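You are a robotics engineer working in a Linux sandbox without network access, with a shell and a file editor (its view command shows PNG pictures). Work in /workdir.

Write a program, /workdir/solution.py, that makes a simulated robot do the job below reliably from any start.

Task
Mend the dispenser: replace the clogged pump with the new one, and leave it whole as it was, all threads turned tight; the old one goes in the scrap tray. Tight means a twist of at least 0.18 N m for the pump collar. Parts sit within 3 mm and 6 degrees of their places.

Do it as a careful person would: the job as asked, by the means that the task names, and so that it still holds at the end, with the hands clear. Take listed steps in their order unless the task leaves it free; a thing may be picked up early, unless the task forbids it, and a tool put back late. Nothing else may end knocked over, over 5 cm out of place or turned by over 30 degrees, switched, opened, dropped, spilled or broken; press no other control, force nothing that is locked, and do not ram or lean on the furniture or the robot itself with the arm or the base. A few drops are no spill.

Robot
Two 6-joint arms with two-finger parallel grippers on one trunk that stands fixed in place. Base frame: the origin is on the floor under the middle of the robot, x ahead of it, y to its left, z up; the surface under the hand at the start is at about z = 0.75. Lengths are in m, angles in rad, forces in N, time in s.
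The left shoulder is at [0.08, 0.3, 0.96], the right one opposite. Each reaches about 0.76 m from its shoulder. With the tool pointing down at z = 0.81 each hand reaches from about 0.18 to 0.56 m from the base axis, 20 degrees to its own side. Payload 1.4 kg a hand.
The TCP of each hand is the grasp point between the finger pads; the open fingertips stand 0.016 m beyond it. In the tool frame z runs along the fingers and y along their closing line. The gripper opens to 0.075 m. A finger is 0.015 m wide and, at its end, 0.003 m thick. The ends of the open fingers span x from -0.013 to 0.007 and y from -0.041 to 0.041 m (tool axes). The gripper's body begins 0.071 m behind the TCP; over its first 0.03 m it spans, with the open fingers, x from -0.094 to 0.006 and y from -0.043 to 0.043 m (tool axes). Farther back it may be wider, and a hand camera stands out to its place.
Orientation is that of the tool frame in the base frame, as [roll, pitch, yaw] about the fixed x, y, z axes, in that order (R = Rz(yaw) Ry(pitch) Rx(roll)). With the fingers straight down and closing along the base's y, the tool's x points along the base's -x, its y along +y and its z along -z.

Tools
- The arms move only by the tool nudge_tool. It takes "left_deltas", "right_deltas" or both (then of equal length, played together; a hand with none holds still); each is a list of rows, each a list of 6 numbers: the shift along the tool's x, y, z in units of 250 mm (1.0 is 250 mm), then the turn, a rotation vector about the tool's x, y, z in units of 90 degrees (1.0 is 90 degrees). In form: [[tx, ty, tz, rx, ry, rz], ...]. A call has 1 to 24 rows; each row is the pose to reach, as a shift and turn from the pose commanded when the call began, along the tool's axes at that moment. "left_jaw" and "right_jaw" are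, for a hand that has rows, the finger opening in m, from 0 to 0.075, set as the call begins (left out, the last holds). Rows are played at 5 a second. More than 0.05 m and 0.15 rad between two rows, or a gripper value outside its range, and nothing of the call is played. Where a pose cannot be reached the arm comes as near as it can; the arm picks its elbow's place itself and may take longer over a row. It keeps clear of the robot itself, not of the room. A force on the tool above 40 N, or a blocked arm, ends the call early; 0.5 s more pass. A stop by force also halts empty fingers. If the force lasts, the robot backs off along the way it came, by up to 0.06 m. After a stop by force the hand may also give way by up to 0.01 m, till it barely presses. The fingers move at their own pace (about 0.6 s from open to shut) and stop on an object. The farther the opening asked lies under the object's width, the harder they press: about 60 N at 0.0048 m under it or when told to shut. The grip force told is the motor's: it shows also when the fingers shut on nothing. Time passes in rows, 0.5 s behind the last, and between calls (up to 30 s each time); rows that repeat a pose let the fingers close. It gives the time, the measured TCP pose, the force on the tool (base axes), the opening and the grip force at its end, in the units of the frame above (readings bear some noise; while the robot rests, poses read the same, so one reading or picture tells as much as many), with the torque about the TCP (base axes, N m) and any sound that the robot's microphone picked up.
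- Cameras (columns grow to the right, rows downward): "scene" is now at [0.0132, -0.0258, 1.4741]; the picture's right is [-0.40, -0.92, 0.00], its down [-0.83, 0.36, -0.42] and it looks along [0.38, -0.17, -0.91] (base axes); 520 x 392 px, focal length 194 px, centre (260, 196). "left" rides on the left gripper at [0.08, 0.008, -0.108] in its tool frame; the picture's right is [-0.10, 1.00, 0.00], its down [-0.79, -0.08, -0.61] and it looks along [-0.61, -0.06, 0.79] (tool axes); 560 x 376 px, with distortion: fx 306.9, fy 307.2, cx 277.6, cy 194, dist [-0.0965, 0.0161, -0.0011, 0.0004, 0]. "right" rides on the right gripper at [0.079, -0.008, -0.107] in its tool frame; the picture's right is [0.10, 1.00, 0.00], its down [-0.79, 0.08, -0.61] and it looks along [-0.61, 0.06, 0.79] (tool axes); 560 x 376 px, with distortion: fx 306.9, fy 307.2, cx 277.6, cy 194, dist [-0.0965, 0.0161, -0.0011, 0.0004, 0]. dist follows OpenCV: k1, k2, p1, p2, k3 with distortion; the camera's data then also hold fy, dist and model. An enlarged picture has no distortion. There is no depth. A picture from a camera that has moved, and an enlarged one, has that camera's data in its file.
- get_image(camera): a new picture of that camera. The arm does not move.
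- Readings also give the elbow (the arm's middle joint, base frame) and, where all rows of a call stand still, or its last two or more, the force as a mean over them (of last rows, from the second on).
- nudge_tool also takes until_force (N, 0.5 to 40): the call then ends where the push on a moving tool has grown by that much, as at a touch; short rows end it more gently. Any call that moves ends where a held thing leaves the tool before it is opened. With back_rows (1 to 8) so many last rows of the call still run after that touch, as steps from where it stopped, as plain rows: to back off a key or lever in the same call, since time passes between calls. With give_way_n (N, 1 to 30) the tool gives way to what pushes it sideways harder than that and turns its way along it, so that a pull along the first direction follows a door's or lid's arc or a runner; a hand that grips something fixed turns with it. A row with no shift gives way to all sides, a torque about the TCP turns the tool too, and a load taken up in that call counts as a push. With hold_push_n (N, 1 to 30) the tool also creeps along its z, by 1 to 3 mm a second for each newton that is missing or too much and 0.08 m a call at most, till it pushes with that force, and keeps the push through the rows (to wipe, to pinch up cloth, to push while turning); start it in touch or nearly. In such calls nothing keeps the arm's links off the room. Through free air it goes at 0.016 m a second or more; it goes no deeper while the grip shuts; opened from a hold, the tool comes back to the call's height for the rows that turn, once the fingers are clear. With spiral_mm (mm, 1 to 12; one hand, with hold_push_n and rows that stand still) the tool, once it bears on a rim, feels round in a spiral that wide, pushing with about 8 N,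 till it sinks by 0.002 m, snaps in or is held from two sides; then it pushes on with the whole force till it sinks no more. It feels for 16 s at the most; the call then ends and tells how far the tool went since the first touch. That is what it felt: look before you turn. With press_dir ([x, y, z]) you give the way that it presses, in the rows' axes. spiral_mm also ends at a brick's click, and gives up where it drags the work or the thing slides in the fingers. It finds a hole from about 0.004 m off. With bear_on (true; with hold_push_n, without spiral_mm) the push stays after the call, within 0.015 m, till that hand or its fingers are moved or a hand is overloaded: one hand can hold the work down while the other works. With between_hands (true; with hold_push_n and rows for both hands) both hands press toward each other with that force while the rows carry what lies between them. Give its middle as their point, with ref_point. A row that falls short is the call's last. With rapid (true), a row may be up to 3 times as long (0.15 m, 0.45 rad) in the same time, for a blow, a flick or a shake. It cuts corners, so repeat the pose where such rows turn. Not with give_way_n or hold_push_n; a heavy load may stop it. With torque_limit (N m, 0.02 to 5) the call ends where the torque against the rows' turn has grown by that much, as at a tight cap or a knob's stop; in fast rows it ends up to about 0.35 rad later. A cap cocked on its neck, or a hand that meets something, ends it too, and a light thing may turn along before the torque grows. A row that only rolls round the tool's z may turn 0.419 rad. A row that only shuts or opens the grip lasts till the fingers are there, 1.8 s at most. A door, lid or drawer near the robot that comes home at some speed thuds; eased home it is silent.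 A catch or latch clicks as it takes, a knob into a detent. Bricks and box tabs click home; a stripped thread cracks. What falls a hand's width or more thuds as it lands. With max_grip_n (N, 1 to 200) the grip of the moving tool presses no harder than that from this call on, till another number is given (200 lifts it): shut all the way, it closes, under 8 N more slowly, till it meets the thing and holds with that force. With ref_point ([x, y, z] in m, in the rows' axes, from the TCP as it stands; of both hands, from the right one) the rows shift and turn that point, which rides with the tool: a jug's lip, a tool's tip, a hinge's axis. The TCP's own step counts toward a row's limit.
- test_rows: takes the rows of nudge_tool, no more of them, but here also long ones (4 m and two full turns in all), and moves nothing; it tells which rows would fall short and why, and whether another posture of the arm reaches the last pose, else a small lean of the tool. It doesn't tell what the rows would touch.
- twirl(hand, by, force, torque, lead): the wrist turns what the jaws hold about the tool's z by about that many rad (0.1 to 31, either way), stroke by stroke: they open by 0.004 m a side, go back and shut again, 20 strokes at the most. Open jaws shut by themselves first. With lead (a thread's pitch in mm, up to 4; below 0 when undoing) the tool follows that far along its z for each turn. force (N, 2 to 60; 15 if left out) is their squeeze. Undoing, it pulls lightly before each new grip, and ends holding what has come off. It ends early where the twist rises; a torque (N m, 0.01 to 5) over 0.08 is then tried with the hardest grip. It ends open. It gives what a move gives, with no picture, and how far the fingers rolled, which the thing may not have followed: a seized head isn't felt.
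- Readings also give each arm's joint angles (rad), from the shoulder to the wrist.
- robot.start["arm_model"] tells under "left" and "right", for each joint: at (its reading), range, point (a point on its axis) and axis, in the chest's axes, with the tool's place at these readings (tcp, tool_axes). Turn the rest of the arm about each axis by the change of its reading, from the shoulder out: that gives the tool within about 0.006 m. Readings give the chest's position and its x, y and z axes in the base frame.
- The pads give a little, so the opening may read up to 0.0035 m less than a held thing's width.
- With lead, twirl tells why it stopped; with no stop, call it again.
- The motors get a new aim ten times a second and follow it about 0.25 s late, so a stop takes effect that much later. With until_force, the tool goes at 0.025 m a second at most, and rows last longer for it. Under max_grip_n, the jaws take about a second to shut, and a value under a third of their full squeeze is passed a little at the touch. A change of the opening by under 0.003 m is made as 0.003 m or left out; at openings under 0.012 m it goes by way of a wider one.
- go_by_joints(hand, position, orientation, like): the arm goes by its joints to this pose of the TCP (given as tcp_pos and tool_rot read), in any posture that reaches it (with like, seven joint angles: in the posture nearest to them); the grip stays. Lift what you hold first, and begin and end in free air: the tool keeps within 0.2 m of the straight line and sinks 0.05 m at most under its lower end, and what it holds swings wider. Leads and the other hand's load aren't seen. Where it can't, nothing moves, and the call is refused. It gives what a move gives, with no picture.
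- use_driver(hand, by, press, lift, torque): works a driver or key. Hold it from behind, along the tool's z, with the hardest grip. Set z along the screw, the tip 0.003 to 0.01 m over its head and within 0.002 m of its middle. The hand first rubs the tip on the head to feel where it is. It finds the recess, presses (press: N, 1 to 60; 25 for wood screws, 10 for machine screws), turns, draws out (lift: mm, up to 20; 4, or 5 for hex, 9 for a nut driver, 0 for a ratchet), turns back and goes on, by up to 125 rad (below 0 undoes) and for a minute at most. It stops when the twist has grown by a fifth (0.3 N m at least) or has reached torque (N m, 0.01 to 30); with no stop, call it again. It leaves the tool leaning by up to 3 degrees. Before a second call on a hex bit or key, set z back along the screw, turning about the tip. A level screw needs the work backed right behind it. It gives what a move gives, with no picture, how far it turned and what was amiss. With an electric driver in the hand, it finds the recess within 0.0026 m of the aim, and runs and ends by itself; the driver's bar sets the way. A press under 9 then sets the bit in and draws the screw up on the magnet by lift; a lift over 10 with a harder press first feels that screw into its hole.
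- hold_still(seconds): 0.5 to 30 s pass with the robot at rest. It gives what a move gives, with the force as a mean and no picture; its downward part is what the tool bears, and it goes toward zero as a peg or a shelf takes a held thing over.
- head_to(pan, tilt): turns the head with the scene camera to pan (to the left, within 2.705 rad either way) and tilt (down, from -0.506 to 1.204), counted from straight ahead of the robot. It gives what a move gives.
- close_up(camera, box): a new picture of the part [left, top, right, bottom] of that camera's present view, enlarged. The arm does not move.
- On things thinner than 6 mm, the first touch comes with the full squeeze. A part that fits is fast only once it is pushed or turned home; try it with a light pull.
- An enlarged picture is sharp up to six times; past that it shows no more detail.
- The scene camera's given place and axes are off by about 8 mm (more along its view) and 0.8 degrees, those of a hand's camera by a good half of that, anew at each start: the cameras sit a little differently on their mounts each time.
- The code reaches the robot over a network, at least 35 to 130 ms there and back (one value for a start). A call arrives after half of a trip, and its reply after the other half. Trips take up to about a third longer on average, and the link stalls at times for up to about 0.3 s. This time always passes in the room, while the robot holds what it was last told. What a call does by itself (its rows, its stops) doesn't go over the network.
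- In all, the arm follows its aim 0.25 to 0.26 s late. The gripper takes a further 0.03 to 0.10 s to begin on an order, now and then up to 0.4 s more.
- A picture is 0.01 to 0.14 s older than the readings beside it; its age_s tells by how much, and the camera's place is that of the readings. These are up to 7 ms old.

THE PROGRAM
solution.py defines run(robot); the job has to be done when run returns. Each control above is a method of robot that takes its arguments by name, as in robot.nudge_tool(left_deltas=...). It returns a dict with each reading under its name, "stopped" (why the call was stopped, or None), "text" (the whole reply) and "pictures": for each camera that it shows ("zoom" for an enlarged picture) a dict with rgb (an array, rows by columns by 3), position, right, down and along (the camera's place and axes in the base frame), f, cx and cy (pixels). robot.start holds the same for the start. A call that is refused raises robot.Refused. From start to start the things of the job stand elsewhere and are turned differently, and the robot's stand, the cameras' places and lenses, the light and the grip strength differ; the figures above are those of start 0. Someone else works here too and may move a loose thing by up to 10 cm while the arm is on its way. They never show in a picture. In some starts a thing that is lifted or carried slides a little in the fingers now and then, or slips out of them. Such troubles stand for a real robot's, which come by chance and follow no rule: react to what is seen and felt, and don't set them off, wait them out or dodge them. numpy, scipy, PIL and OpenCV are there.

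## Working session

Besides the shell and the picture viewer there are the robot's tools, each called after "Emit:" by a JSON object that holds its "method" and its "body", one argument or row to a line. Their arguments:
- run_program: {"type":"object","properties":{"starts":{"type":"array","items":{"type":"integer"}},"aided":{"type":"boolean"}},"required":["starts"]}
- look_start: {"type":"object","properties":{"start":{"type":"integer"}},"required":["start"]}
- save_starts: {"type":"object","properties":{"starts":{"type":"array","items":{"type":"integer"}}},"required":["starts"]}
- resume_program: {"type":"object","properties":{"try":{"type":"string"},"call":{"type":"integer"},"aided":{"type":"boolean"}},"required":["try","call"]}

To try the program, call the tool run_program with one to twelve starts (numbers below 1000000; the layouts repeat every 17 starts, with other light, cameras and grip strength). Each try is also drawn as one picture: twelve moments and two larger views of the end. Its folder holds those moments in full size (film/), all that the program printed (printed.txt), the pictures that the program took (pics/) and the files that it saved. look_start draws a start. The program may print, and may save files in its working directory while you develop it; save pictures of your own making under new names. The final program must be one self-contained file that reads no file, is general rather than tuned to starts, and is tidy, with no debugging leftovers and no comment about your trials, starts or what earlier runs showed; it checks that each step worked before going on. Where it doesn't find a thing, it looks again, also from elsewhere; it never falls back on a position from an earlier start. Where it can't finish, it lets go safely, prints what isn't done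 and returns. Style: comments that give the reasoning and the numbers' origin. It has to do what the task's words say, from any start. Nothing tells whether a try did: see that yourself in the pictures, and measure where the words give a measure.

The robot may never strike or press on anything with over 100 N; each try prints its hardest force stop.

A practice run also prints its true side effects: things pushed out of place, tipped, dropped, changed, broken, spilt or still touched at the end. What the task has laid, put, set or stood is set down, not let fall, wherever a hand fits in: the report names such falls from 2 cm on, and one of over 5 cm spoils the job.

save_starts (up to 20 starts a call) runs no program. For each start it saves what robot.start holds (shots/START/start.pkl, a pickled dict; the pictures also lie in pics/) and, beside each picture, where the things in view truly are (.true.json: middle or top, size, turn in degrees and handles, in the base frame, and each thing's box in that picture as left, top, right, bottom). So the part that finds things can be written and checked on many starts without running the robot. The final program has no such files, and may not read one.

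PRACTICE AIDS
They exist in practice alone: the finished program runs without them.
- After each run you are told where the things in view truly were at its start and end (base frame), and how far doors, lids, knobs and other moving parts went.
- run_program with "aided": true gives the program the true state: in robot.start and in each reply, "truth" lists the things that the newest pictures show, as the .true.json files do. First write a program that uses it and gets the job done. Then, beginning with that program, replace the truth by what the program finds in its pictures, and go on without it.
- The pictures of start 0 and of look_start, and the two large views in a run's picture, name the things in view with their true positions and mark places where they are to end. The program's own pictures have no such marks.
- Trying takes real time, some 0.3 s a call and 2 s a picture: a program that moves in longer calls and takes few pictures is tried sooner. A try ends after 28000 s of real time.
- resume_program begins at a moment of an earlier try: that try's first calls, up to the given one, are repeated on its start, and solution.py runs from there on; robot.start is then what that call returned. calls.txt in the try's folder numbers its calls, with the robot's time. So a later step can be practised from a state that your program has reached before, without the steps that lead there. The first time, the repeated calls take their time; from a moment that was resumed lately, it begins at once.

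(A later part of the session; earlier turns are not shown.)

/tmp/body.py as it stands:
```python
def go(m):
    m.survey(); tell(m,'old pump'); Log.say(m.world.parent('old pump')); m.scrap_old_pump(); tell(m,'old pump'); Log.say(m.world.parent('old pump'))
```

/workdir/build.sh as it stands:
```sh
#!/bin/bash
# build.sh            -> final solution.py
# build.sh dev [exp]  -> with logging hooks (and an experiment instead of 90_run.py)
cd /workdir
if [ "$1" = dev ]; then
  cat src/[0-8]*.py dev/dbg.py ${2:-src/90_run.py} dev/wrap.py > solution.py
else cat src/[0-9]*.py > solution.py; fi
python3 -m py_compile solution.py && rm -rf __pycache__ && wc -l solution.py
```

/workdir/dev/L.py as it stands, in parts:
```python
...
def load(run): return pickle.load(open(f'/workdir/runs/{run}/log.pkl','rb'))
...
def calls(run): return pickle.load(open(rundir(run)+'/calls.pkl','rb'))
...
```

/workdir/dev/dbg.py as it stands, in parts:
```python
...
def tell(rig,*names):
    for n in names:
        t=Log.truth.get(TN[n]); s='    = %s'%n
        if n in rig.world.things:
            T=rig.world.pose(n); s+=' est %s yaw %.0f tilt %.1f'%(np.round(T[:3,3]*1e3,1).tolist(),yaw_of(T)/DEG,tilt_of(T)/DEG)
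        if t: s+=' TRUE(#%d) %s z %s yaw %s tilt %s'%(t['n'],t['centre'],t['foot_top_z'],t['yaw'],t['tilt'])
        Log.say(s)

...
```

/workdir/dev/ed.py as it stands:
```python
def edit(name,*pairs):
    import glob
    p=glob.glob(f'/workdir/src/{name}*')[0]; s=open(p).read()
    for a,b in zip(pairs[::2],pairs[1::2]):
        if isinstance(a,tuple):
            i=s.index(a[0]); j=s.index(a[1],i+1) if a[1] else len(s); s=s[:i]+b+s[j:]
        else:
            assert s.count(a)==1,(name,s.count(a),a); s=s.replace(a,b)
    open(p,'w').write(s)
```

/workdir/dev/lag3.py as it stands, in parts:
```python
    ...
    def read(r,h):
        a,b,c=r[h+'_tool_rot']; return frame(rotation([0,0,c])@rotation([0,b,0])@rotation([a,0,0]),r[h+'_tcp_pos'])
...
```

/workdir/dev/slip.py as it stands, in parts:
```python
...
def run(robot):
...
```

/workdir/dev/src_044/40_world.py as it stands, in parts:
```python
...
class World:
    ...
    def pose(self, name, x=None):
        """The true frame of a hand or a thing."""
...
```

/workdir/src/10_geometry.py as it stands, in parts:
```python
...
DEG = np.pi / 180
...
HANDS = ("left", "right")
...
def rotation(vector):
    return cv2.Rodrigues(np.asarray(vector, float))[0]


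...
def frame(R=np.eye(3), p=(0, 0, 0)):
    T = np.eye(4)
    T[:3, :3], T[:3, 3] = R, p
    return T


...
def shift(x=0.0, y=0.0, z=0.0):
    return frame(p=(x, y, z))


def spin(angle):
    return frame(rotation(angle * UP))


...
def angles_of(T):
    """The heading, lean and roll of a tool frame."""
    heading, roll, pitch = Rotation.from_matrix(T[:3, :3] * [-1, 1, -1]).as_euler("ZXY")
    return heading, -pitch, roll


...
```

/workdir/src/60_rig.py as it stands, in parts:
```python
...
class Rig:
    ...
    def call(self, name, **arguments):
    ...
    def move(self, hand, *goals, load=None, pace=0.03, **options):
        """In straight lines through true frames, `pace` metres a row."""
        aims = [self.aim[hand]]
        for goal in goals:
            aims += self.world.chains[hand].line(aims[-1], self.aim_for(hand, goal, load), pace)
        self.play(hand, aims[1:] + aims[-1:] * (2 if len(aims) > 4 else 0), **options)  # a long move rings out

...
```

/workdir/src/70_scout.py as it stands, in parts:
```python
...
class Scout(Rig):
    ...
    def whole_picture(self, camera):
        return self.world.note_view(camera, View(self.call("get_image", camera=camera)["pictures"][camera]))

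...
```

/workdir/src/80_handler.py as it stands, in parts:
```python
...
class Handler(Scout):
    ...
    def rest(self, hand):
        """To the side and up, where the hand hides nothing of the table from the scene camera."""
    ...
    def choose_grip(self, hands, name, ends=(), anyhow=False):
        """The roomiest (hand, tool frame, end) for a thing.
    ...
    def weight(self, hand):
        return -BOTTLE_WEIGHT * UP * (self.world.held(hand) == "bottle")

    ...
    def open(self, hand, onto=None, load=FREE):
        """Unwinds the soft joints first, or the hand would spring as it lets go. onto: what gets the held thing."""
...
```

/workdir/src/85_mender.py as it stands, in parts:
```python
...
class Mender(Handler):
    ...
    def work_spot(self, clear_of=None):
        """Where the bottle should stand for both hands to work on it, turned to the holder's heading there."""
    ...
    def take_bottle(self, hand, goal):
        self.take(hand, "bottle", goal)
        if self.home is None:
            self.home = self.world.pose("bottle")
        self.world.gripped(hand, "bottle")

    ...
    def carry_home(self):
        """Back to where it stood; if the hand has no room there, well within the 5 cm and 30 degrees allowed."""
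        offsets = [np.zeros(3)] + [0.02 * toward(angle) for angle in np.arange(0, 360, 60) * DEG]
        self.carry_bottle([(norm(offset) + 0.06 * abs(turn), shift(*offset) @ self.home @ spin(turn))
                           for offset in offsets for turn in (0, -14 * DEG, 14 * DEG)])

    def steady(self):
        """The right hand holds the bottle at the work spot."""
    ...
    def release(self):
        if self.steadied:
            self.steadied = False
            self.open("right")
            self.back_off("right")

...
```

```bash
cd /workdir; sed -n 68,186p runs/046_start0/log.txt | cut -c1-190 | grep -Ev 'look scene'
```

```text
 #18 look left x2.1 z2 2 spares 0.97/66 new pump 0.89/58
 #19 t31 nudge l 11x[174.6, 160.7, -74.0, -16.5, -5.0, -42.2]  p [259.7, 419.9, 1000.0] F [0.2, -0.9, 0.6] Mz 0.0 w 24.0 g 0 
    = bottle est [393.2, -124.3, 750.0] yaw -57 tilt 0.0 TRUE(#19) [0.384, -0.127, 0.81] z [0.75, 0.871] yaw -57.0 tilt 0
    = spares est [428.7, 197.8, 750.0] yaw 9 tilt 0.0 TRUE(#19) [0.422, 0.195, 0.793] z [0.75, 0.836] yaw -82.0 tilt 0
    = scrap est [355.0, -352.3, 750.0] yaw 53 tilt 0.0 TRUE(#19) [0.345, -0.354, 0.759] z [0.75, 0.768] yaw -127.0 tilt 0
>> take_off cover @19 t31
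>> steady  @19 t31
>> carry_bottle  @19 t31
 #20 t46 nudge l 24x[201.8, -417.3, 43.7, 58.6, -24.9, 66.2] {'left_jaw': 0.075} p [334.8, -33.4, 882.3] F [0.7, -0.7, 1.2] Mz 0.01 w 75.0 g 0 
 #21 t46 nudge l 2x[0.0, 0.0, 0.0, 0.0, 0.0, 0.0] {'left_jaw': 0.075} p [334.8, -33.4, 882.5] F [0.0, -0.4, -0.5] Mz 0.02 w 75.0 g 0 
 #22 look left x1.2 z2 1 bottle 0.74/38 old pump 1.00/6 collar 0.90/11 head 0.88/15 cover 0.69/13
 #23 t49 nudge l 6x[3.7, -1.7, 59.8, -0.1, -12.0, -0.9] {'left_jaw': 0.075} p [355.9, -69.7, 842.5] F [-0.7, -0.3, 1.2] Mz 0.0 w 75.0 g 0 
 #24 look left x1.0 z2 4 bottle 0.74/35 old pump 0.67/2 collar 0.63/4 head 1.00/19 cover 0.91/13
 #25 t50 nudge l 3x[-5.3, -3.8, 15.9, -0.4, 11.9, -0.6]  p [362.9, -83.3, 837.7] F [0.3, 0.5, 0.0] Mz -0.06 w 75.0 g 0 
 #26 look left x1.3 z2 1 bottle 0.83/63 old pump 0.31/0 collar 0.33/0 head 0.00/-1 cover 1.00/7
 #27 t52 nudge l 1x[-2.5, -0.0, 1.7, -0.3, -0.2, 0.1]  p [364.2, -86.1, 842.6] F [-1.2, 1.5, -0.1] Mz -0.01 w 75.0 g 0 
 #28 t52 nudge l 2x[1.2, 0.7, 9.4, -0.3, 0.1, 0.3]  p [369.4, -92.6, 839.5] F [-0.9, 1.6, 0.4] Mz 0.02 w 75.0 g 0 
 #29 t54 nudge l 3x[2.9, -0.1, 10.7, 0.2, 0.4, 0.0]  p [373.2, -98.3, 831.9] F [-1.2, 1.6, 1.4] Mz -0.01 w 75.0 g 0 
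 #30 t55 nudge l 3x[0.1, -0.3, 10.9, 0.2, 0.1, 0.1]  p [378.8, -106.0, 827.7] F [-0.8, 0.1, 0.6] Mz 0.0 w 75.0 g 0 
 #31 look left x1.1 z2 0 bottle 0.80/63 old pump 0.58/1 collar 0.63/4 head 0.29/0 cover 0.80/5
 #32 t56 nudge l 1x[2.1, -1.0, -0.2, -0.1, 0.0, -0.4]  p [378.5, -107.1, 827.1] F [-0.3, -0.8, 0.7] Mz 0.0 w 75.0 g 0 
 #33 t57 nudge l 1x[1.5, 0.2, -0.3, -0.2, 0.4, -0.3]  p [377.2, -105.7, 825.5] F [-0.7, 0.3, 0.0] Mz 0.03 w 75.0 g 0 
 #34 t58 nudge l 1x[0.0, 0.0, 0.0, 0.0, 0.0, 0.0] {'max_grip_n': 40, 'left_jaw': 0.0} p [377.4, -106.0, 825.3] F [-0.4, 0.2, 0.1] Mz -0.02 w 57.0 g 35 
 #35 t61 nudge l 10x[-64.5, -0.2, -14.1, 0.1, -7.9, 0.7]  p [383.6, -114.2, 865.0] F [-0.5, 0.6, -1.4] Mz -0.03 w 52.8 g 35 
>> withdraw  @35 t61
!! TROUBLE the bottle slipped out of the left hand [('take_off', 1951), ('steady', 1879), ('carry_to', 1859), ('carry_bottle', 1853), ('lift', 1611), ('inspect', 1580), ('feel', 1576)]
 #36 t62 nudge l 3x[22.0, -0.3, -2.9, -0.1, 4.0, -0.3]  p [382.8, -113.9, 863.8] F [0.6, -0.6, -0.8] Mz 0.02 w 52.8 g 35 
 #37 t63 nudge l 1x[0.0, 0.0, 0.0, 0.0, 0.0, 0.0] {'left_jaw': 0.075} p [382.9, -113.9, 864.0] F [0.2, 1.1, -0.9] Mz 0.01 w 74.7 g 0 
 #39 t65 nudge l 7x[1.2, -0.3, -40.3, -0.1, 0.2, -0.2]  p [364.1, -87.0, 882.2] F [0.9, -0.8, -2.2] Mz 0.0 w 74.7 g 0 
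 #41 t68 nudge l 8x[-51.6, -2.6, -27.1, -0.0, 0.0, -0.0]  p [363.8, -86.2, 938.3] F [0.3, 0.1, -0.6] Mz 0.0 w 74.7 g 0 
 #42 t73 nudge l 22x[173.1, 202.4, -443.0, -60.8, 26.5, -63.7]  p [260.1, 420.8, 1000.2] F [1.0, 1.1, -0.3] Mz -0.01 w 74.7 g 0 
 #43 t74 nudge r 1x[-0.0, 0.0, -0.0, 0.0, -0.0, -0.0]  p [261.2, -420.6, 999.7] F [0.8, -0.2, -0.3] Mz -0.02 w 75.0 g 0 
>> survey  @43 t74
 #44 t75 nudge l 1x[-0.0, 0.0, -0.0, 0.0, -0.0, 0.0]  p [260.1, 420.8, 1000.2] F [0.5, 0.0, 0.6] Mz 0.01 w 74.7 g 0 
 #45 t76 nudge r 1x[0.0, 0.0, 0.0, 0.0, 0.0, 0.0]  p [261.2, -420.6, 999.7] F [-0.2, -0.2, -0.2] Mz -0.04 w 75.0 g 0 
 #46 t77 head_ l  {'pan': 0, 'tilt': 1.1} p [260.0, 420.8, 1000.1] F [-0.3, 0.7, 0.5] Mz 0.02 w 74.7 g 0 
 #51 t81 nudge l 14x[130.8, -240.7, -112.9, 38.3, 1.5, 81.6] {'left_jaw': 0.075} p [251.0, 121.2, 1049.8] F [-0.4, 1.2, -0.1] Mz 0.02 w 74.7 g 0 
>> locate left bottle @52 t81
 #54 look left x2.7 z2 1 bottle 0.21/-8 old pump 0.50/1 collar 0.90/16 head 0.51/4 cover 0.57/10
 #54 look left x2.7 z2 3 bottle 0.32/3 old pump 0.80/4 collar 0.86/15 head 0.56/5 cover 0.66/14
 #54 look left x2.7 z2 5 bottle 0.68/30 old pump 0.60/2 collar 0.91/16 head 0.72/10 cover 0.57/10
 #54 look left x2.7 z2 1 bottle 0.85/45 old pump 0.60/2 collar 0.88/16 head 0.60/8 cover 0.52/8
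 #54 look left x2.7 z2 4 bottle 0.78/38 old pump 0.60/2 collar 0.87/16 head 0.69/10 cover 0.56/10
 #54 look left x2.7 z2 1 bottle 0.20/-8 old pump 0.60/2 collar 0.90/16 head 0.70/9 cover 0.57/10
 #54 look left x2.4 z2 13 bottle 0.30/1 old pump 0.55/1 collar 0.41/0 head 0.22/0 cover 0.47/2
 #54 look left x2.4 z2 13 bottle 0.32/4 old pump 0.55/2 collar 0.55/4 head 0.64/1 cover 0.27/0
 #54 look left x2.4 z2 20 bottle 0.48/14 old pump 0.11/-1 collar 0.35/0 head 0.00/0 cover 0.67/8
 #54 look left x2.4 z2 16 bottle 0.38/7 old pump 0.27/0 collar 0.54/4 head 0.12/-1 cover 0.42/2
 #54 look left x2.4 z2 13 bottle 0.36/6 old pump 0.27/0 collar 0.45/2 head 0.45/0 cover 0.39/0
 #54 look left x2.4 z2 14 bottle 0.36/4 old pump 0.27/0 collar 0.48/1 head 0.27/0 cover 0.29/-1
    = bottle est [387.6, -123.5, 750.0] yaw -59 tilt 0.0 TRUE(#54) [0.381, -0.123, 0.81] z [0.75, 0.871] yaw -58.0 tilt 0
 #55 t90 nudge l 14x[237.8, 166.4, -59.0, -38.1, -1.4, -81.5]  p [257.2, 417.7, 999.5] F [-0.7, -0.5, -0.4] Mz 0.01 w 74.7 g 0 
 #56 t91 nudge r 1x[-0.0, -0.0, -0.0, 0.0, -0.0, 0.0]  p [261.1, -420.5, 999.7] F [-0.3, 0.6, 0.4] Mz -0.01 w 75.0 g 0 
    = bottle est [387.6, -123.5, 750.0] yaw -59 tilt 0.0 TRUE(#56) [0.381, -0.123, 0.81] z [0.75, 0.871] yaw -58.0 tilt 0
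    = spares est [427.7, 198.5, 750.0] yaw 8 tilt 0.0 TRUE(#56) [0.422, 0.195, 0.793] z [0.75, 0.836] yaw -82.0 tilt 0
    = scrap est [353.7, -353.7, 750.0] yaw 53 tilt 0.1 TRUE(#56) [0.345, -0.354, 0.759] z [0.75, 0.768] yaw -127.0 tilt 0
>> take_off cover @56 t91
>> steady  @56 t91
>> carry_bottle  @56 t91
 #57 t105 nudge l 24x[212.8, -414.5, 39.7, 60.6, -23.7, 67.3] {'left_jaw': 0.075} p [332.2, -32.3, 881.9] F [-1.6, 1.2, 1.6] Mz 0.02 w 74.7 g 0 
 #58 t106 nudge l 2x[0.0, 0.0, 0.0, 0.0, 0.0, 0.0] {'left_jaw': 0.075} p [332.2, -32.2, 882.0] F [-0.6, -0.9, -0.1] Mz 0.05 w 74.7 g 0 
 #59 look left x1.2 z2 1 bottle 0.79/40 old pump 1.00/6 collar 0.88/11 head 0.74/12 cover 0.80/17
 #60 t108 nudge l 6x[5.7, 2.3, 59.4, -0.3, -12.2, -0.5] {'left_jaw': 0.075} p [355.5, -66.8, 842.5] F [0.0, 0.7, 1.3] Mz 0.01 w 74.7 g 0 
 #61 look left x1.0 z2 2 bottle 0.75/37 old pump 0.22/0 collar 0.65/3 head 0.94/17 cover 0.94/14
 #62 t110 nudge l 3x[-4.3, -2.9, 13.8, -0.6, 11.8, -0.4]  p [362.2, -82.0, 837.1] F [0.9, 1.9, -1.6] Mz -0.07 w 74.7 g 0 
 #63 look left x1.3 z2 0 bottle 0.82/61 old pump 0.36/0 collar 0.32/0 head 0.25/0 cover 0.97/6
 #64 t111 nudge l 1x[-3.2, -0.2, -0.3, -0.4, -0.2, -0.0]  p [363.0, -83.3, 840.1] F [0.8, 0.3, -0.5] Mz 0.01 w 74.7 g 0 
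 #65 t112 nudge l 2x[-1.2, 0.5, 8.6, -0.5, -0.1, 0.1]  p [368.6, -90.9, 844.1] F [-0.7, -0.2, 0.7] Mz -0.02 w 74.7 g 0 
 #66 t113 nudge l 3x[7.3, 0.1, 12.6, 0.1, 0.9, -0.0]  p [370.6, -96.3, 828.4] F [-0.4, 0.8, 0.9] Mz -0.01 w 74.7 g 0 
 #67 t114 nudge l 3x[-3.2, 0.9, 9.6, 0.2, -0.2, -0.1]  p [377.6, -104.8, 828.7] F [-1.3, 0.5, 1.3] Mz -0.04 w 74.7 g 0 
 #68 look left x1.1 z2 1 bottle 0.86/68 old pump 0.45/0 collar 0.47/2 head 0.25/0 cover 0.83/5
 #69 t116 nudge l 1x[3.6, -0.1, -1.0, 0.1, 0.4, -0.4]  p [377.2, -104.2, 828.2] F [0.5, 0.5, 0.9] Mz 0.0 w 74.7 g 0 
 #70 t116 nudge l 1x[2.3, 0.1, 0.6, 0.0, 0.2, 0.3]  p [376.7, -102.9, 824.9] F [-0.5, -0.1, 1.8] Mz 0.03 w 74.7 g 0 
 #71 t118 nudge l 1x[0.0, 0.0, 0.0, 0.0, 0.0, 0.0] {'max_grip_n': 40, 'left_jaw': 0.0} p [376.5, -102.2, 824.4] F [-0.6, -0.6, 2.3] Mz 0.04 w 57.0 g 35 
 #72 t120 nudge l 10x[-63.1, -0.3, -13.6, 0.1, -7.7, 0.8]  p [376.8, -102.5, 842.7] F [-0.3, -0.5, -4.9] Mz 0.02 w 57.0 g 36 
 #73 look left x1.0 z2 1 bottle 0.82/45 old pump 0.43/0 collar 0.51/1 head 0.60/1 cover 0.97/6
>> set_down left @73 t120
 #74 t124 nudge l 16x[80.2, 96.8, -157.3, 4.0, 1.9, 5.1]  p [368.8, 83.7, 864.6] F [1.0, -2.7, -1.7] Mz 0.04 w 52.2 g 35 
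>> withdraw  @74 t124
!! TROUBLE something holds the left hand back [('take_off', 1951), ('steady', 1879), ('carry_to', 1859), ('carry_bottle', 1854), ('set_down', 1635), ('bring', 1615), ('travel', 1225)]
 #75 t126 nudge l 2x[9.0, -3.9, -0.0, 0.3, 1.5, -1.3]  p [368.2, 83.0, 864.2] F [1.3, 0.3, -1.4] Mz -0.05 w 52.2 g 34 
 #76 t126 nudge l 1x[0.0, 0.0, 0.0, 0.0, 0.0, 0.0] {'left_jaw': 0.075} p [368.3, 83.3, 864.1] F [-0.4, 0.2, -0.1] Mz -0.01 w 75.0 g 0 
 #78 t128 nudge l 6x[0.6, -1.1, -39.6, 0.0, 0.2, -0.2]  p [352.7, 113.1, 882.4] F [0.8, -1.7, -0.3] Mz 0.0 w 75.0 g 0 
 #80 t131 nudge l 8x[-51.7, -0.6, -27.2, -0.4, -0.0, -0.1]  p [352.6, 113.0, 940.6] F [0.9, -0.1, 0.7] Mz 0.02 w 75.0 g 0 
 #81 t137 nudge l 24x[98.9, 63.7, -300.3, -64.6, 27.0, -69.6]  p [263.3, 419.9, 999.1] F [0.5, 1.6, 1.5] Mz 0.03 w 75.0 g 0 
 #82 t137 nudge l 1x[0.0, 0.0, 0.0, 0.0, 0.0, 0.0]  p [263.3, 419.9, 999.0] F [0.7, 1.6, 1.1] Mz -0.02 w 75.0 g 0 
 #83 t138 nudge r 1x[0.0, 0.0, 0.0, -0.0, -0.0, -0.0]  p [261.0, -420.4, 999.7] F [0.3, -0.2, -0.5] Mz -0.03 w 75.0 g 0 
>> survey  @83 t138
 #84 t139 nudge l 1x[-0.0, -0.0, -0.0, 0.0, -0.0, 0.0]  p [263.3, 419.9, 999.0] F [0.8, 0.2, 0.0] Mz -0.01 w 75.0 g 0 
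 #85 t140 nudge r 1x[0.0, 0.0, 0.0, 0.0, 0.0, 0.0]  p [261.0, -420.4, 999.7] F [-0.5, 0.6, -0.7] Mz 0.0 w 75.0 g 0 
 #86 t141 head_ l  {'pan': 0, 'tilt': 1.1} p [263.3, 419.9, 999.0] F [0.4, -0.3, 0.2] Mz -0.01 w 75.0 g 0 
>> locate scene bottle @90 t141
    = bottle est [375.4, 69.2, 750.0] yaw -58 tilt 0.0 TRUE(#93) [0.37, 0.066, 0.81] z [0.75, 0.871] yaw -55.0 tilt 0
    = bottle est [375.4, 69.2, 750.0] yaw -58 tilt 0.0 TRUE(#93) [0.37, 0.066, 0.81] z [0.75, 0.871] yaw -55.0 tilt 0
    = spares est [427.2, 198.5, 750.0] yaw 9 tilt 0.1 TRUE(#93) [0.422, 0.195, 0.793] z [0.75, 0.836] yaw -82.0 tilt 0
    = scrap est [352.9, -353.8, 750.0] yaw 53 tilt 0.1 TRUE(#93) [0.345, -0.354, 0.759] z [0.75, 0.768] yaw -127.0 tilt 0
>> take_off cover @93 t141
```

```bash
cd /workdir/dev; cat > /tmp/a.py <<'E'
from L import *
import re,os
rows=[]
for d in sorted(glob.glob('/workdir/runs/0[34]*')):
    if not os.path.exists(d+'/calls.pkl'): continue
    log=open(d+'/log.txt').read()
    if '>> survey  @2' not in log: continue
    C=pickle.load(open(d+'/calls.pkl','rb')); run=os.path.basename(d)
    for m in re.finditer(r'>> carry_bottle  @(\d+)',log):
        n=int(m[1])
        for i in range(n,min(n+40,len(C))):
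            name,kw,r=C[i]
            if kw.get('max_grip_n')==40:
                h='left' if 'left_jaw' in kw else 'right'
                ro,pi,ya=r[h+'_tool_rot']; R=rotation([0,0,ya])@rotation([0,pi,0])@rotation([ro,0,0]); lean=angles_of(frame(R))[1]/DEG
                ws=[]; 
                for j in range(i,min(i+30,len(C))):
                    if C[j][1].get(h+'_jaw')==0.075: break
                    if h+'_width' in C[j][2]: ws.append(C[j][2][h+'_width']); last=C[j][2]
                ro,pi,ya=last[h+'_tool_rot']; R=rotation([0,0,ya])@rotation([0,pi,0])@rotation([ro,0,0]); lean2=angles_of(frame(R))[1]/DEG
                rows.append((round(lean),run[:12],h[0],round(lean2-lean),round((last[h+'_tcp_pos'][2]-r[h+'_tcp_pos'][2])*1e3),round(min(ws)*1e3,1),round(r[h+'_grip_force'])))
                break
rows.sort()
for r in rows: print(*r,end=' | ')
E
PYTHONPATH=.:$PYTHONPATH python3 /tmp/a.py
```

```text
53 033_start97 r 2 -3 57.2 34 | 54 033_start80 r 0 -2 57.0 38 | 54 033_start80 r 1 -3 57.0 33 | 54 033_start97 r 1 -1 57.2 34 | 56 045_start3 l 0 4 57.0 34 | 57 030_start65 l 0 1 57.2 34 | 57 033_start75 r 3 8 57.3 34 | 57 043_start7 r 3 8 57.1 34 | 58 030_start61 l 1 1 57.1 35 | 58 030_start65 l 1 0 57.2 34 | 58 030_start68 l 0 -3 57.1 35 | 58 030_start68 l 0 2 57.0 35 | 58 045_start5 l 1 0 57.2 36 | 58 046_start0 l 1 3 57.3 36 | 58 046_start0 l 3 38 52.8 35 | 58 046_start0 l 4 40 52.2 35 | 59 030_start61 l 0 0 57.1 34 | 59 033_start76 l 1 3 57.0 41 | 59 033_start76 l 2 1 56.6 40 | 59 033_start85 l 0 3 57.1 35 | 59 033_start93 l 1 -2 57.1 41 | 59 033_start93 l 1 2 57.0 40 | 59 043_start10 l 1 -2 57.3 34 | 59 045_start1 l -5 -17 57.3 35 | 59 045_start5 l 0 0 57.1 34 | 60 030_start57 r 0 -2 57.1 35 | 60 030_start58 r -2 -7 57.4 34 | 60 030_start62 l 1 0 57.2 34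 | 60 030_start62 l 1 1 57.2 34 | 60 030_start64 l 1 0 57.1 35 | 60 033_start75 r -3 -8 57.0 34 | 60 033_start83 r 0 -1 57.2 33 | 60 043_start7 r -2 -8 57.3 33 | 61 030_start66 r 1 -2 57.2 33 | 61 033_start83 r 1 2 57.2 34 | 63 033_start80 r 1 5 57.7 34 | 63 045_start1 l 6 19 57.7 35 | 64 030_start63 r 4 25 57.8 34 | 64 033_start97 r 2 4 57.6 34 | 66 045_start3 l 1 1 57.6 34 | 68 030_start59 r 2 12 58.0 41 | 68 046_start4 l 3 7 57.6 33 | 69 030_start60 l 1 -1 57.6 33 | 69 030_start60 l 1 2 57.8 33 | 69 033_start84 l -1 2 57.7 32 | 69 033_start85 l 0 -3 57.8 34 | 69 043_start10 l 1 2 57.9 34 | 69 046_start2 l 0 -2 57.8 34 | 69 046_start2 l 1 2 57.8 35 | 70 046_start4 l -1 -7 57.6 32 | 76 030_start64 r 0 2 57.8 36 | 78 030_start58 r 2 6 57.8 34 | 80 030_start57 r 0 2 57.8 35 | 80 030_start67 r 0 -1 57.8 33 | 80 030_start67 r 1 2 57.8 33 | 
```

```bash
cd /workdir/dev; cat > /tmp/e.py <<'E'
from ed import edit
edit('80', ('    if name == "bottle":  # high enough', '    elif "pump" in name'), '''    if name == "bottle":  # high enough for the camera to clear the table, and the fingers' rack the cover by 8 mm
        up, short = 76 + 0.5 * (78 - lean / DEG), 12 + 0.15 * (78 - lean / DEG)
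''')
E
PYTHONPATH=.:$PYTHONPATH python3 /tmp/e.py; cat resume.py; cat > /tmp/b.py <<'E'
def go(m):
    m.steady(); m.release(); m.rest('right'); m.carry_home(); tell(m,'bottle','cover')
E
cd ..; python3 dev/resume.py 046_start0 19 /tmp/b.py
```

```text
# resume.py RUN N [body.py]: dev build that goes on from the state saved at call N of RUN
import sys,pickle,glob,base64,zlib,subprocess
d=sorted(glob.glob(f'/workdir/runs/{sys.argv[1]}*'))[0]; S=pickle.load(open(d+'/states.pkl','rb'))[int(sys.argv[2])]
body=open(sys.argv[3]).read() if len(sys.argv)>3 else 'def go(m):\n    m.rise=lambda:0; s=m.survey\n    def first(): m.survey=s\n    m.survey=first; m.work()\n'
open('/workdir/dev/_resume.py','w').write(f"\nimport base64,zlib\nSTATE=pickle.loads(zlib.decompress(base64.b64decode({base64.b64encode(zlib.compress(S))!r})))\n{body}\ndef run(robot): go(restore(robot,STATE))\n")
subprocess.run(['/workdir/build.sh','dev','dev/_resume.py']); s=pickle.loads(S); print(d.split('/')[-1],'call',s['n']+s['base'])
2435 solution.py
046_start0 call 19
```

Emit:
{"method": "resume_program", "body": {
  "try": "046_start0",
  "call": 19,
  "aided": true
}}

```text
start 0: the program ran to its end; ended at 63 s after 19 calls; force stops 0; side effects: disp cover is still touched; picture: runs/047_start0/film.png
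truly, at the start (base frame, m): hand wash dispenser middle [0.384, -0.127, 0.81], turned -57.0 degrees; new pump middle [0.422, 0.195, 0.826], turned -82.0 degrees; pump head middle [0.38, -0.129, 0.904], turned -57.0 degrees; pump collar middle [0.384, -0.127, 0.867], turned -57.0 degrees; dust cover middle [0.384, -0.127, 0.884], turned -57.0 degrees; disp scrap top [0.345, -0.354, 0.754], turned -127.0 degrees; scrap tray middle [0.345, -0.354, 0.759], turned -127.0 degrees; green spares tray middle [0.422, 0.195, 0.793], turned -82.0 degrees; crumpled wet wipe middle [0.594, -0.326, 0.762], its own corners [[0.528, -0.287, 0.778], [0.56, -0.363, 0.753], [0.63, -0.38, 0.77], [0.619, -0.283, 0.753]], 54% lying open; pack of wet wipes middle [0.64, -0.442, 0.759]; plastic basket middle [0.673, -0.393, 0.788], turned -90.0 degrees; folded wet wipe middle [0.708, -0.32, 0.755], its own corners [[0.675, -0.282, 0.753], [0.674, -0.282, 0.753], [0.675, -0.283, 0.754], [0.676, -0.282, 0.754]], 27% lying open; leaflet middle [0.634, -0.027, 0.883], turned -85.0 degrees
truly, at the end (base frame, m): hand wash dispenser middle [0.383, -0.125, 0.811], turned -56.0 degrees; pump head middle [0.38, -0.127, 0.904], turned -59.0 degrees; pump collar middle [0.383, -0.125, 0.868], turned -56.0 degrees; dust cover middle [0.383, -0.125, 0.884], turned -56.0 degrees; clogged pump middle [0.383, -0.125, 0.839], turned -56.0 degrees; disp scrap top [0.345, -0.354, 0.754], turned -127.0 degrees; scrap tray middle [0.345, -0.354, 0.759], turned -127.0 degrees; leaflet middle [0.634, -0.027, 0.883], turned -85.0 degrees; crumpled wet wipe middle [0.594, -0.326, 0.762], its own corners [[0.528, -0.287, 0.778], [0.56, -0.363, 0.753], [0.63, -0.38, 0.77], [0.619, -0.283, 0.753]], 54%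 lying open; green spares tray middle [0.422, 0.195, 0.793], turned -82.0 degrees; folded wet wipe middle [0.708, -0.32, 0.755], its own corners [[0.675, -0.282, 0.753], [0.674, -0.282, 0.753], [0.675, -0.283, 0.754], [0.676, -0.282, 0.754]], 27% lying open; plastic basket middle [0.673, -0.393, 0.788], turned -90.0 degrees; fresh wet wipe middle [0.64, -0.441, 0.76], its own corners [[0.564, -0.422, 0.76], [0.565, -0.46, 0.76], [0.715, -0.46, 0.76], [0.714, -0.422, 0.76]], 65% lying open; pack of wet wipes middle [0.64, -0.442, 0.759]
spin(k * np.pi / 2)) for k in range(4)])
    ~~~~~~~~~~~~~~~~~^^^^^^^^^^^^^^^^^^^^^^^^^^^^^^^^^^^^^^^^^^^^^^^^^^^^^
  File "solution.py", line 2400, in g
    r=f(self,*a,**k)
  File "solution.py", line 1853, in carry_bottle
    self.lift(hand)
    ~~~~~~~~~^^^^^^
  File "solution.py", line 1611, in lift
    self.inspect(hand)
    ~~~~~~~~~~~~^^^^^^
  File "solution.py", line 1580, in inspect
    self.feel(hand)
    ~~~~~~~~~^^^^^^
  File "solution.py", line 1576, in feel
    raise Trouble(f"the {name} slipped out of the {hand} hand")
<run_path>.Trouble: the bottle slipped out of the left hand
```

```bash
cd /workdir; cut -c1-190 runs/047_start0/log.txt | head -24 | tail -14; cd dev; cat raw.py; SC=1 PYTHONPATH=.:$PYTHONPATH python3 raw.py 2 1 047_start0:7 047_start0:12 2>&1 | tail -3
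```

```text
 #9 t52 nudge l 1x[-2.1, 0.0, 1.4, 0.0, -0.1, 0.2]  p [370.4, -95.4, 852.3] F [-1.4, 1.5, 0.6] Mz -0.02 w 75.0 g 0 
 #10 t53 nudge l 1x[2.1, 0.6, -0.6, -0.0, 0.4, 0.1]  p [370.7, -94.7, 851.5] F [0.5, -0.5, 0.1] Mz -0.04 w 75.0 g 0 
 #11 t54 nudge l 2x[1.1, -0.1, 7.3, 0.0, 0.2, 0.0]  p [373.2, -97.4, 845.3] F [-2.8, 1.7, -0.1] Mz 0.02 w 75.0 g 0 
 #12 t55 nudge l 3x[-2.3, -0.9, 11.0, -0.0, -0.2, 0.1]  p [378.7, -108.4, 843.1] F [-1.7, 2.8, 1.6] Mz -0.01 w 75.0 g 0 
 #13 t56 nudge l 2x[2.4, 0.6, 9.4, -0.1, 0.1, -0.1]  p [381.2, -111.9, 834.5] F [-1.9, 3.7, 1.8] Mz -0.05 w 75.0 g 0 
 #14 look left x1.1 z2 1 bottle 0.83/61 old pump 0.23/0 collar 0.29/-1 head 0.45/1 cover 0.80/5
 #15 t57 nudge l 1x[-1.1, -0.1, 1.1, -0.0, -0.7, -0.2]  p [383.1, -114.6, 837.7] F [0.4, -0.7, -0.4] Mz 0.0 w 75.0 g 0 
 #16 t58 nudge l 1x[2.1, 0.2, -0.3, 0.2, 0.2, 0.0]  p [382.8, -114.8, 837.9] F [2.3, -1.8, 0.0] Mz -0.01 w 75.0 g 0 
 #17 t59 nudge l 1x[2.4, 0.5, -0.1, 0.2, 0.6, -0.0]  p [382.0, -113.2, 834.5] F [-0.5, 0.2, 1.0] Mz -0.02 w 75.0 g 0 
 #18 t60 nudge l 1x[0.0, 0.0, 0.0, 0.0, 0.0, 0.0] {'max_grip_n': 40, 'left_jaw': 0.0} p [382.0, -112.8, 833.6] F [-1.2, 0.7, 0.5] Mz -0.03 w 57.9 g 36 
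 #19 t63 nudge l 10x[-63.8, -1.2, -13.9, -0.2, -7.7, 0.6]  p [391.5, -123.6, 881.3] F [-0.7, 0.5, -0.7] Mz -0.02 w 52.2 g 34 
Traceback (most recent call last):
  File "solution.py", line 2432, in run
    try: _run(robot)
# raw.py COLS SCALE RUN:n ... : raw pictures
import sys,pickle,glob,cv2,numpy as np
def pf(run,n):
    d=sorted(glob.glob(f'/workdir/runs/{run}*'))[0]
    C=pickle.load(open(d+'/calls.pkl','rb')); ns=[i+1 for i,c in enumerate(C) if c[0] in('get_image','close_up')]
    F=sorted((f for f in glob.glob(d+'/pics/*.png') if '/000_' not in f),key=lambda f:int(f.split('/')[-1].split('_')[0]))
    k=min(range(len(ns)),key=lambda i:abs(ns[i]-n-.1)); return F[k],ns[k]
ims=[];sc=float(sys.argv[2]);cols=int(sys.argv[1])
for a in sys.argv[3:]:
    run,n=a.split(':'); f,n=pf(run,int(n)); im=cv2.imread(f); im=(255*(im/255.)**.7).astype(np.uint8); im=cv2.resize(im,None,fx=sc,fy=sc,interpolation=cv2.INTER_AREA)
    cv2.putText(im,'%s:%d %s'%(run[-8:],n,f.split('_')[-1][:-4]),(3,im.shape[0]-5),0,.38,(0,255,255),1,cv2.LINE_AA); ims.append(im)
h=max(i.shape[0] for i in ims);w=max(i.shape[1] for i in ims)
W=np.zeros((h*((len(ims)+cols-1)//cols),w*cols,3),np.uint8)
for k,i in enumerate(ims): W[h*(k//cols):h*(k//cols)+i.shape[0],w*(k%cols):w*(k%cols)+i.shape[1]]=i
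cv2.imwrite('/workdir/m.png',W)
```

```bash
cd /workdir; ls runs/047_start0/film runs/047_start0; cat runs/047_start0/calls.txt | tail -3; python3 - <<'E'
import cv2,glob,numpy as np
F=sorted(glob.glob('/workdir/runs/047_start0/film/*.png'))
print([cv2.imread(f).shape for f in F[-3:]])
E
```

```text
runs/047_start0:
calls.pkl
calls.txt
film
film.png
log.txt
looks.pkl
pics
printed.txt
solution.py
states.pkl

runs/047_start0/film:
00_0s.png
01_7s.png
02_7s.png
03_13s.png
04_27s.png
05_45s.png
06_45s.png
07_52s.png
08_57s.png
09_63s.png
10_63s.png
11_63s.png
36 58.9 s nudge_tool
37 60.2 s nudge_tool
38 63.3 s nudge_tool
[(400, 640, 3), (400, 640, 3), (400, 640, 3)]
```

View /workdir/runs/047_start0/film.png

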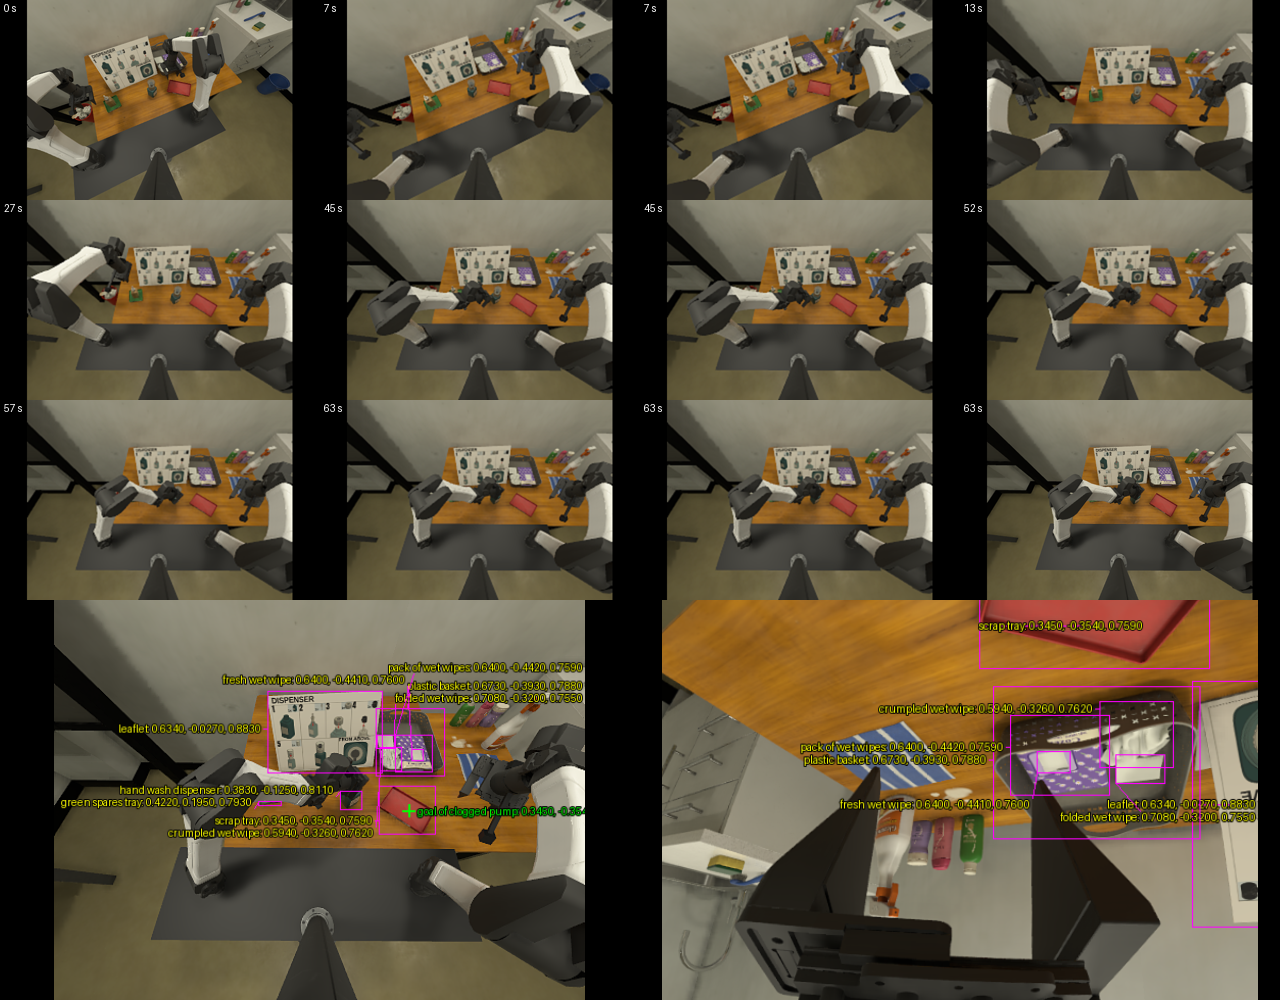

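```bash
cd /workdir; cat > /tmp/b.py <<'E'
def go(m):
    hand,goal,end=m.choose_grip(HANDS,'bottle',[(0,m.work_spot()@spin(k*np.pi/2)) for k in range(4)])
    m.take_bottle(hand,goal); start=m.world.pose(hand)
    for k in range(1,9):
        m.move(hand,shift(z=0.003*k)@start,load=m.weight(hand)*min(k/4,1),pace=0.01)
        m.whole_picture(hand); tell(m,'bottle')
    for k in range(3):
        m.call('hold_still',seconds=2); m.whole_picture(hand); tell(m,'bottle')
E
python3 dev/resume.py 046_start0 19 /tmp/b.py
```

```text
2441 solution.py
046_start0 call 19
```

Emit:
{"method": "resume_program", "body": {
  "try": "046_start0",
  "call": 19,
  "aided": true
}}

```text
start 0: the program ran to its end; ended at 91 s after 36 calls; force stops 0; side effects: disp bottle is still touched; picture: runs/048_start0/film.png
truly, at the start (base frame, m): hand wash dispenser middle [0.384, -0.127, 0.81], turned -57.0 degrees; new pump middle [0.422, 0.195, 0.826], turned -82.0 degrees; pump head middle [0.38, -0.129, 0.904], turned -57.0 degrees; pump collar middle [0.384, -0.127, 0.867], turned -57.0 degrees; dust cover middle [0.384, -0.127, 0.884], turned -57.0 degrees; disp scrap top [0.345, -0.354, 0.754], turned -127.0 degrees; scrap tray middle [0.345, -0.354, 0.759], turned -127.0 degrees; green spares tray middle [0.422, 0.195, 0.793], turned -82.0 degrees; crumpled wet wipe middle [0.594, -0.326, 0.762], its own corners [[0.528, -0.287, 0.778], [0.56, -0.363, 0.753], [0.63, -0.38, 0.77], [0.619, -0.283, 0.753]], 54% lying open; pack of wet wipes middle [0.64, -0.442, 0.759]; plastic basket middle [0.673, -0.393, 0.788], turned -90.0 degrees; folded wet wipe middle [0.708, -0.32, 0.755], its own corners [[0.675, -0.282, 0.753], [0.674, -0.282, 0.753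], [0.675, -0.283, 0.754], [0.676, -0.282, 0.754]], 27% lying open; leaflet middle [0.634, -0.027, 0.883], turned -85.0 degrees
truly, at the end (base frame, m): hand wash dispenser middle [0.383, -0.128, 0.832], turned -57.0 degrees; pump head middle [0.379, -0.13, 0.925], turned -57.0 degrees; pump collar middle [0.383, -0.128, 0.889], turned -57.0 degrees; dust cover middle [0.383, -0.128, 0.906], turned -57.0 degrees; clogged pump middle [0.383, -0.128, 0.86], turned -57.0 degrees; disp scrap top [0.345, -0.354, 0.754], turned -127.0 degrees; scrap tray middle [0.345, -0.354, 0.759], turned -127.0 degrees; leaflet middle [0.634, -0.027, 0.883], turned -85.0 degrees; crumpled wet wipe middle [0.594, -0.326, 0.762], its own corners [[0.528, -0.287, 0.778], [0.56, -0.363, 0.753], [0.63, -0.38, 0.77], [0.619, -0.283, 0.753]], 54% lying open; green spares tray middle [0.422, 0.195, 0.793], turned -82.0 degrees; folded wet wipe middle [0.708, -0.32, 0.755], its own corners [[0.675, -0.282, 0.753], [0.674, -0.282, 0.753], [0.675, -0.283, 0.754], [0.676, -0.282, 0.754]], 27% lying open; plastic basket middle [0.673, -0.393, 0.788], turned -90.0 degrees; fresh wet wipe middle [0.64, -0.441, 0.76], its own corners [[0.564, -0.422, 0.76], [0.565, -0.46, 0.76], [0.715, -0.46, 0.76], [0.714, -0.422, 0.76]], 65% lying open; pack of wet wipes middle [0.64, -0.442, 0.759]
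```

```bash
cd /workdir; cut -c1-170 runs/048_start0/log.txt | tail -23
```

```text
 #14 t75 nudge l 1x[0.0, 0.0, 0.0, 0.0, 0.0, 0.0] {'max_grip_n': 40, 'left_jaw': 0.0} p [383.1, -113.7, 837.4] F [-0.9, 2.3, 1.8] Mz -0.02 w 57.9 g 35 
 #15 t76 nudge l 2x[-17.2, 0.9, -3.0, -0.2, -2.3, 0.2]  p [384.1, -113.4, 838.4] F [0.4, -0.8, -2.1] Mz 0.02 w 57.9 g 36 
    = bottle est [392.8, -125.9, 750.6] yaw -57 tilt 0.2 TRUE(#16) [0.383, -0.127, 0.811] z [0.75, 0.871] yaw -57.0 tilt 0
 #17 t77 nudge l 2x[-13.9, -0.2, -1.4, 0.0, -1.9, 0.2]  p [382.7, -114.7, 839.3] F [0.4, -1.1, -5.1] Mz -0.07 w 57.9 g 35 
    = bottle est [391.4, -126.6, 751.3] yaw -57 tilt 0.4 TRUE(#18) [0.383, -0.127, 0.811] z [0.75, 0.871] yaw -57.0 tilt 0
 #19 t78 nudge l 2x[-14.0, -0.2, -1.3, 0.0, -1.9, 0.2]  p [381.6, -113.3, 840.2] F [-1.4, 0.9, -4.0] Mz 0.03 w 57.9 g 36 
    = bottle est [389.4, -124.5, 752.3] yaw -57 tilt 0.9 TRUE(#20) [0.381, -0.125, 0.811] z [0.75, 0.872] yaw -57.0 tilt 1
 #21 t79 nudge l 2x[-14.1, -0.2, -1.2, 0.0, -1.9, 0.2]  p [381.8, -113.8, 847.1] F [0.4, 0.0, -4.8] Mz -0.05 w 57.9 g 36 
    = bottle est [390.8, -125.8, 759.4] yaw -57 tilt 0.4 TRUE(#22) [0.382, -0.126, 0.818] z [0.757, 0.879] yaw -57.0 tilt 1
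 #23 t80 nudge l 1x[-2.7, -0.1, -1.3, 0.0, 0.0, 0.0]  p [383.6, -114.5, 851.5] F [0.5, 0.0, -4.3] Mz -0.01 w 57.9 g 36 
    = bottle est [392.6, -127.1, 763.9] yaw -57 tilt 0.1 TRUE(#24) [0.383, -0.127, 0.823] z [0.762, 0.883] yaw -57.0 tilt 0
 #25 t81 nudge l 1x[-2.7, -0.1, -1.3, 0.0, 0.0, 0.0]  p [383.5, -114.6, 855.1] F [-0.9, 0.1, -4.6] Mz -0.03 w 57.9 g 35 
    = bottle est [392.3, -127.0, 767.3] yaw -57 tilt 0.2 TRUE(#26) [0.383, -0.127, 0.826] z [0.765, 0.887] yaw -57.0 tilt 0
 #27 t82 nudge l 1x[-2.7, -0.1, -1.3, 0.0, 0.0, 0.0]  p [383.1, -114.7, 856.7] F [-0.8, -0.6, -4.4] Mz -0.04 w 57.9 g 35 
    = bottle est [392.2, -127.2, 769.1] yaw -57 tilt 0.1 TRUE(#28) [0.383, -0.127, 0.828] z [0.767, 0.888] yaw -57.0 tilt 0
 #29 t83 nudge l 1x[-2.7, -0.1, -1.3, 0.0, 0.0, 0.0]  p [383.2, -115.2, 860.5] F [2.2, -3.1, -7.2] Mz -0.01 w 57.9 g 36 
    = bottle est [392.1, -127.7, 772.9] yaw -57 tilt 0.1 TRUE(#30) [0.383, -0.127, 0.831] z [0.771, 0.892] yaw -57.0 tilt 0
 #31 t85 hold_ l  {'seconds': 2} p [383.2, -115.3, 860.3] F [0.8, -0.1, -4.2] Mz -0.05 w 57.9 g 35 
    = bottle est [392.1, -127.8, 772.8] yaw -57 tilt 0.1 TRUE(#32) [0.383, -0.127, 0.831] z [0.771, 0.892] yaw -57.0 tilt 0
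 #33 t88 hold_ l  {'seconds': 2} p [383.2, -115.4, 860.5] F [0.8, -0.5, -4.7] Mz -0.02 w 57.9 g 36 
    = bottle est [392.2, -128.0, 773.0] yaw -57 tilt 0.1 TRUE(#34) [0.383, -0.128, 0.832] z [0.771, 0.892] yaw -57.0 tilt 0
 #35 t90 hold_ l  {'seconds': 2} p [383.3, -115.5, 860.6] F [-0.4, 0.5, -5.0] Mz -0.03 w 57.9 g 35 
    = bottle est [392.3, -128.1, 773.1] yaw -57 tilt 0.1 TRUE(#36) [0.383, -0.128, 0.832] z [0.771, 0.892] yaw -57.0 tilt 0
```

```bash
cd /workdir; for d in runs/*_start0; do [ -f $d/log.txt ] && echo "$d calls $(grep -c . $d/calls.txt) aided $(grep -c TRUE $d/log.txt) carries $(grep -c '>> carry_bottle' $d/log.txt) $(grep -E '^!! TROUBLE' $d/log.txt | cut -d'[' -f1 | cut -c12-70 | tr '\n' ';')"; done; grep -E 'slipped|left the tool' runs/0[0-3]*/printed.txt | cut -c1-150; for r in 026_start11 026_start14; do grep -c TRUE runs/$r/log.txt; done; grep -n -A4 'max_grip_n.: 40' runs/046_start0/log.txt | tail -6 | cut -c1-170
```

```text
runs/020_start0 calls 664 aided 20 carries 2 the scrap is not to be seen ;the jaws read 58 mm on the bottle ;
runs/021_start0 calls 566 aided 18 carries 1 the scrap is not to be seen ;the left hand was stopped: out of reach ;something holds the left hand back ;something holds the left hand back ;
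runs/042_start0 calls 2 aided 0 carries 0 
runs/046_start0 calls 972 aided 46 carries 3 the bottle slipped out of the left hand ;something holds the left hand back ;the head slipped out of the left hand ;
runs/047_start0 calls 38 aided 0 carries 1 
runs/048_start0 calls 55 aided 11 carries 0 
runs/017_start6/printed.txt:<run_path>.Trouble: the left hand was stopped: stopped in row 2 (left hand): the held thing left the tool; the commanded p
runs/026_start11/printed.txt:the head slipped out of the left hand; looking again
runs/026_start14/printed.txt:the left hand was stopped: stopped in row 4 (left hand): the held thing left the tool; the commanded pose is now the meas
runs/033_start84/printed.txt:the left hand was stopped: stopped in row 7 (left hand): the held thing left the tool; the commanded pose is now the meas
0
0
--
1512: #940 t1252 nudge l 1x[0.0, 0.0, 0.0, 0.0, 0.0, 0.0] {'max_grip_n': 40, 'left_jaw': 0.0} p [360.7, 81.8, 825.4] F [1.2, 0.4, 0.2] Mz -0.07 w 57.3 g 36 
1513- #941 t1254 nudge l 9x[-49.0, 4.2, -9.9, -0.6, -5.6, 2.7]  p [359.2, 82.5, 846.1] F [-0.4, -0.2, -3.0] Mz -0.01 w 57.3 g 35 
1514- #942 look left x1.0 z2 1 bottle 0.73/38 collar 0.46/0 head 0.17/0 cover 0.97/7 new pump 0.33/0
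1515->> set_down left @942 t1254
1516- #943 t1258 nudge l 16x[-92.6, -93.2, 145.1, 0.1, -1.9, -2.5]  p [378.2, -106.8, 857.5] F [-0.9, 1.8, -3.7] Mz -0.03 w 57.3 g 36 
```

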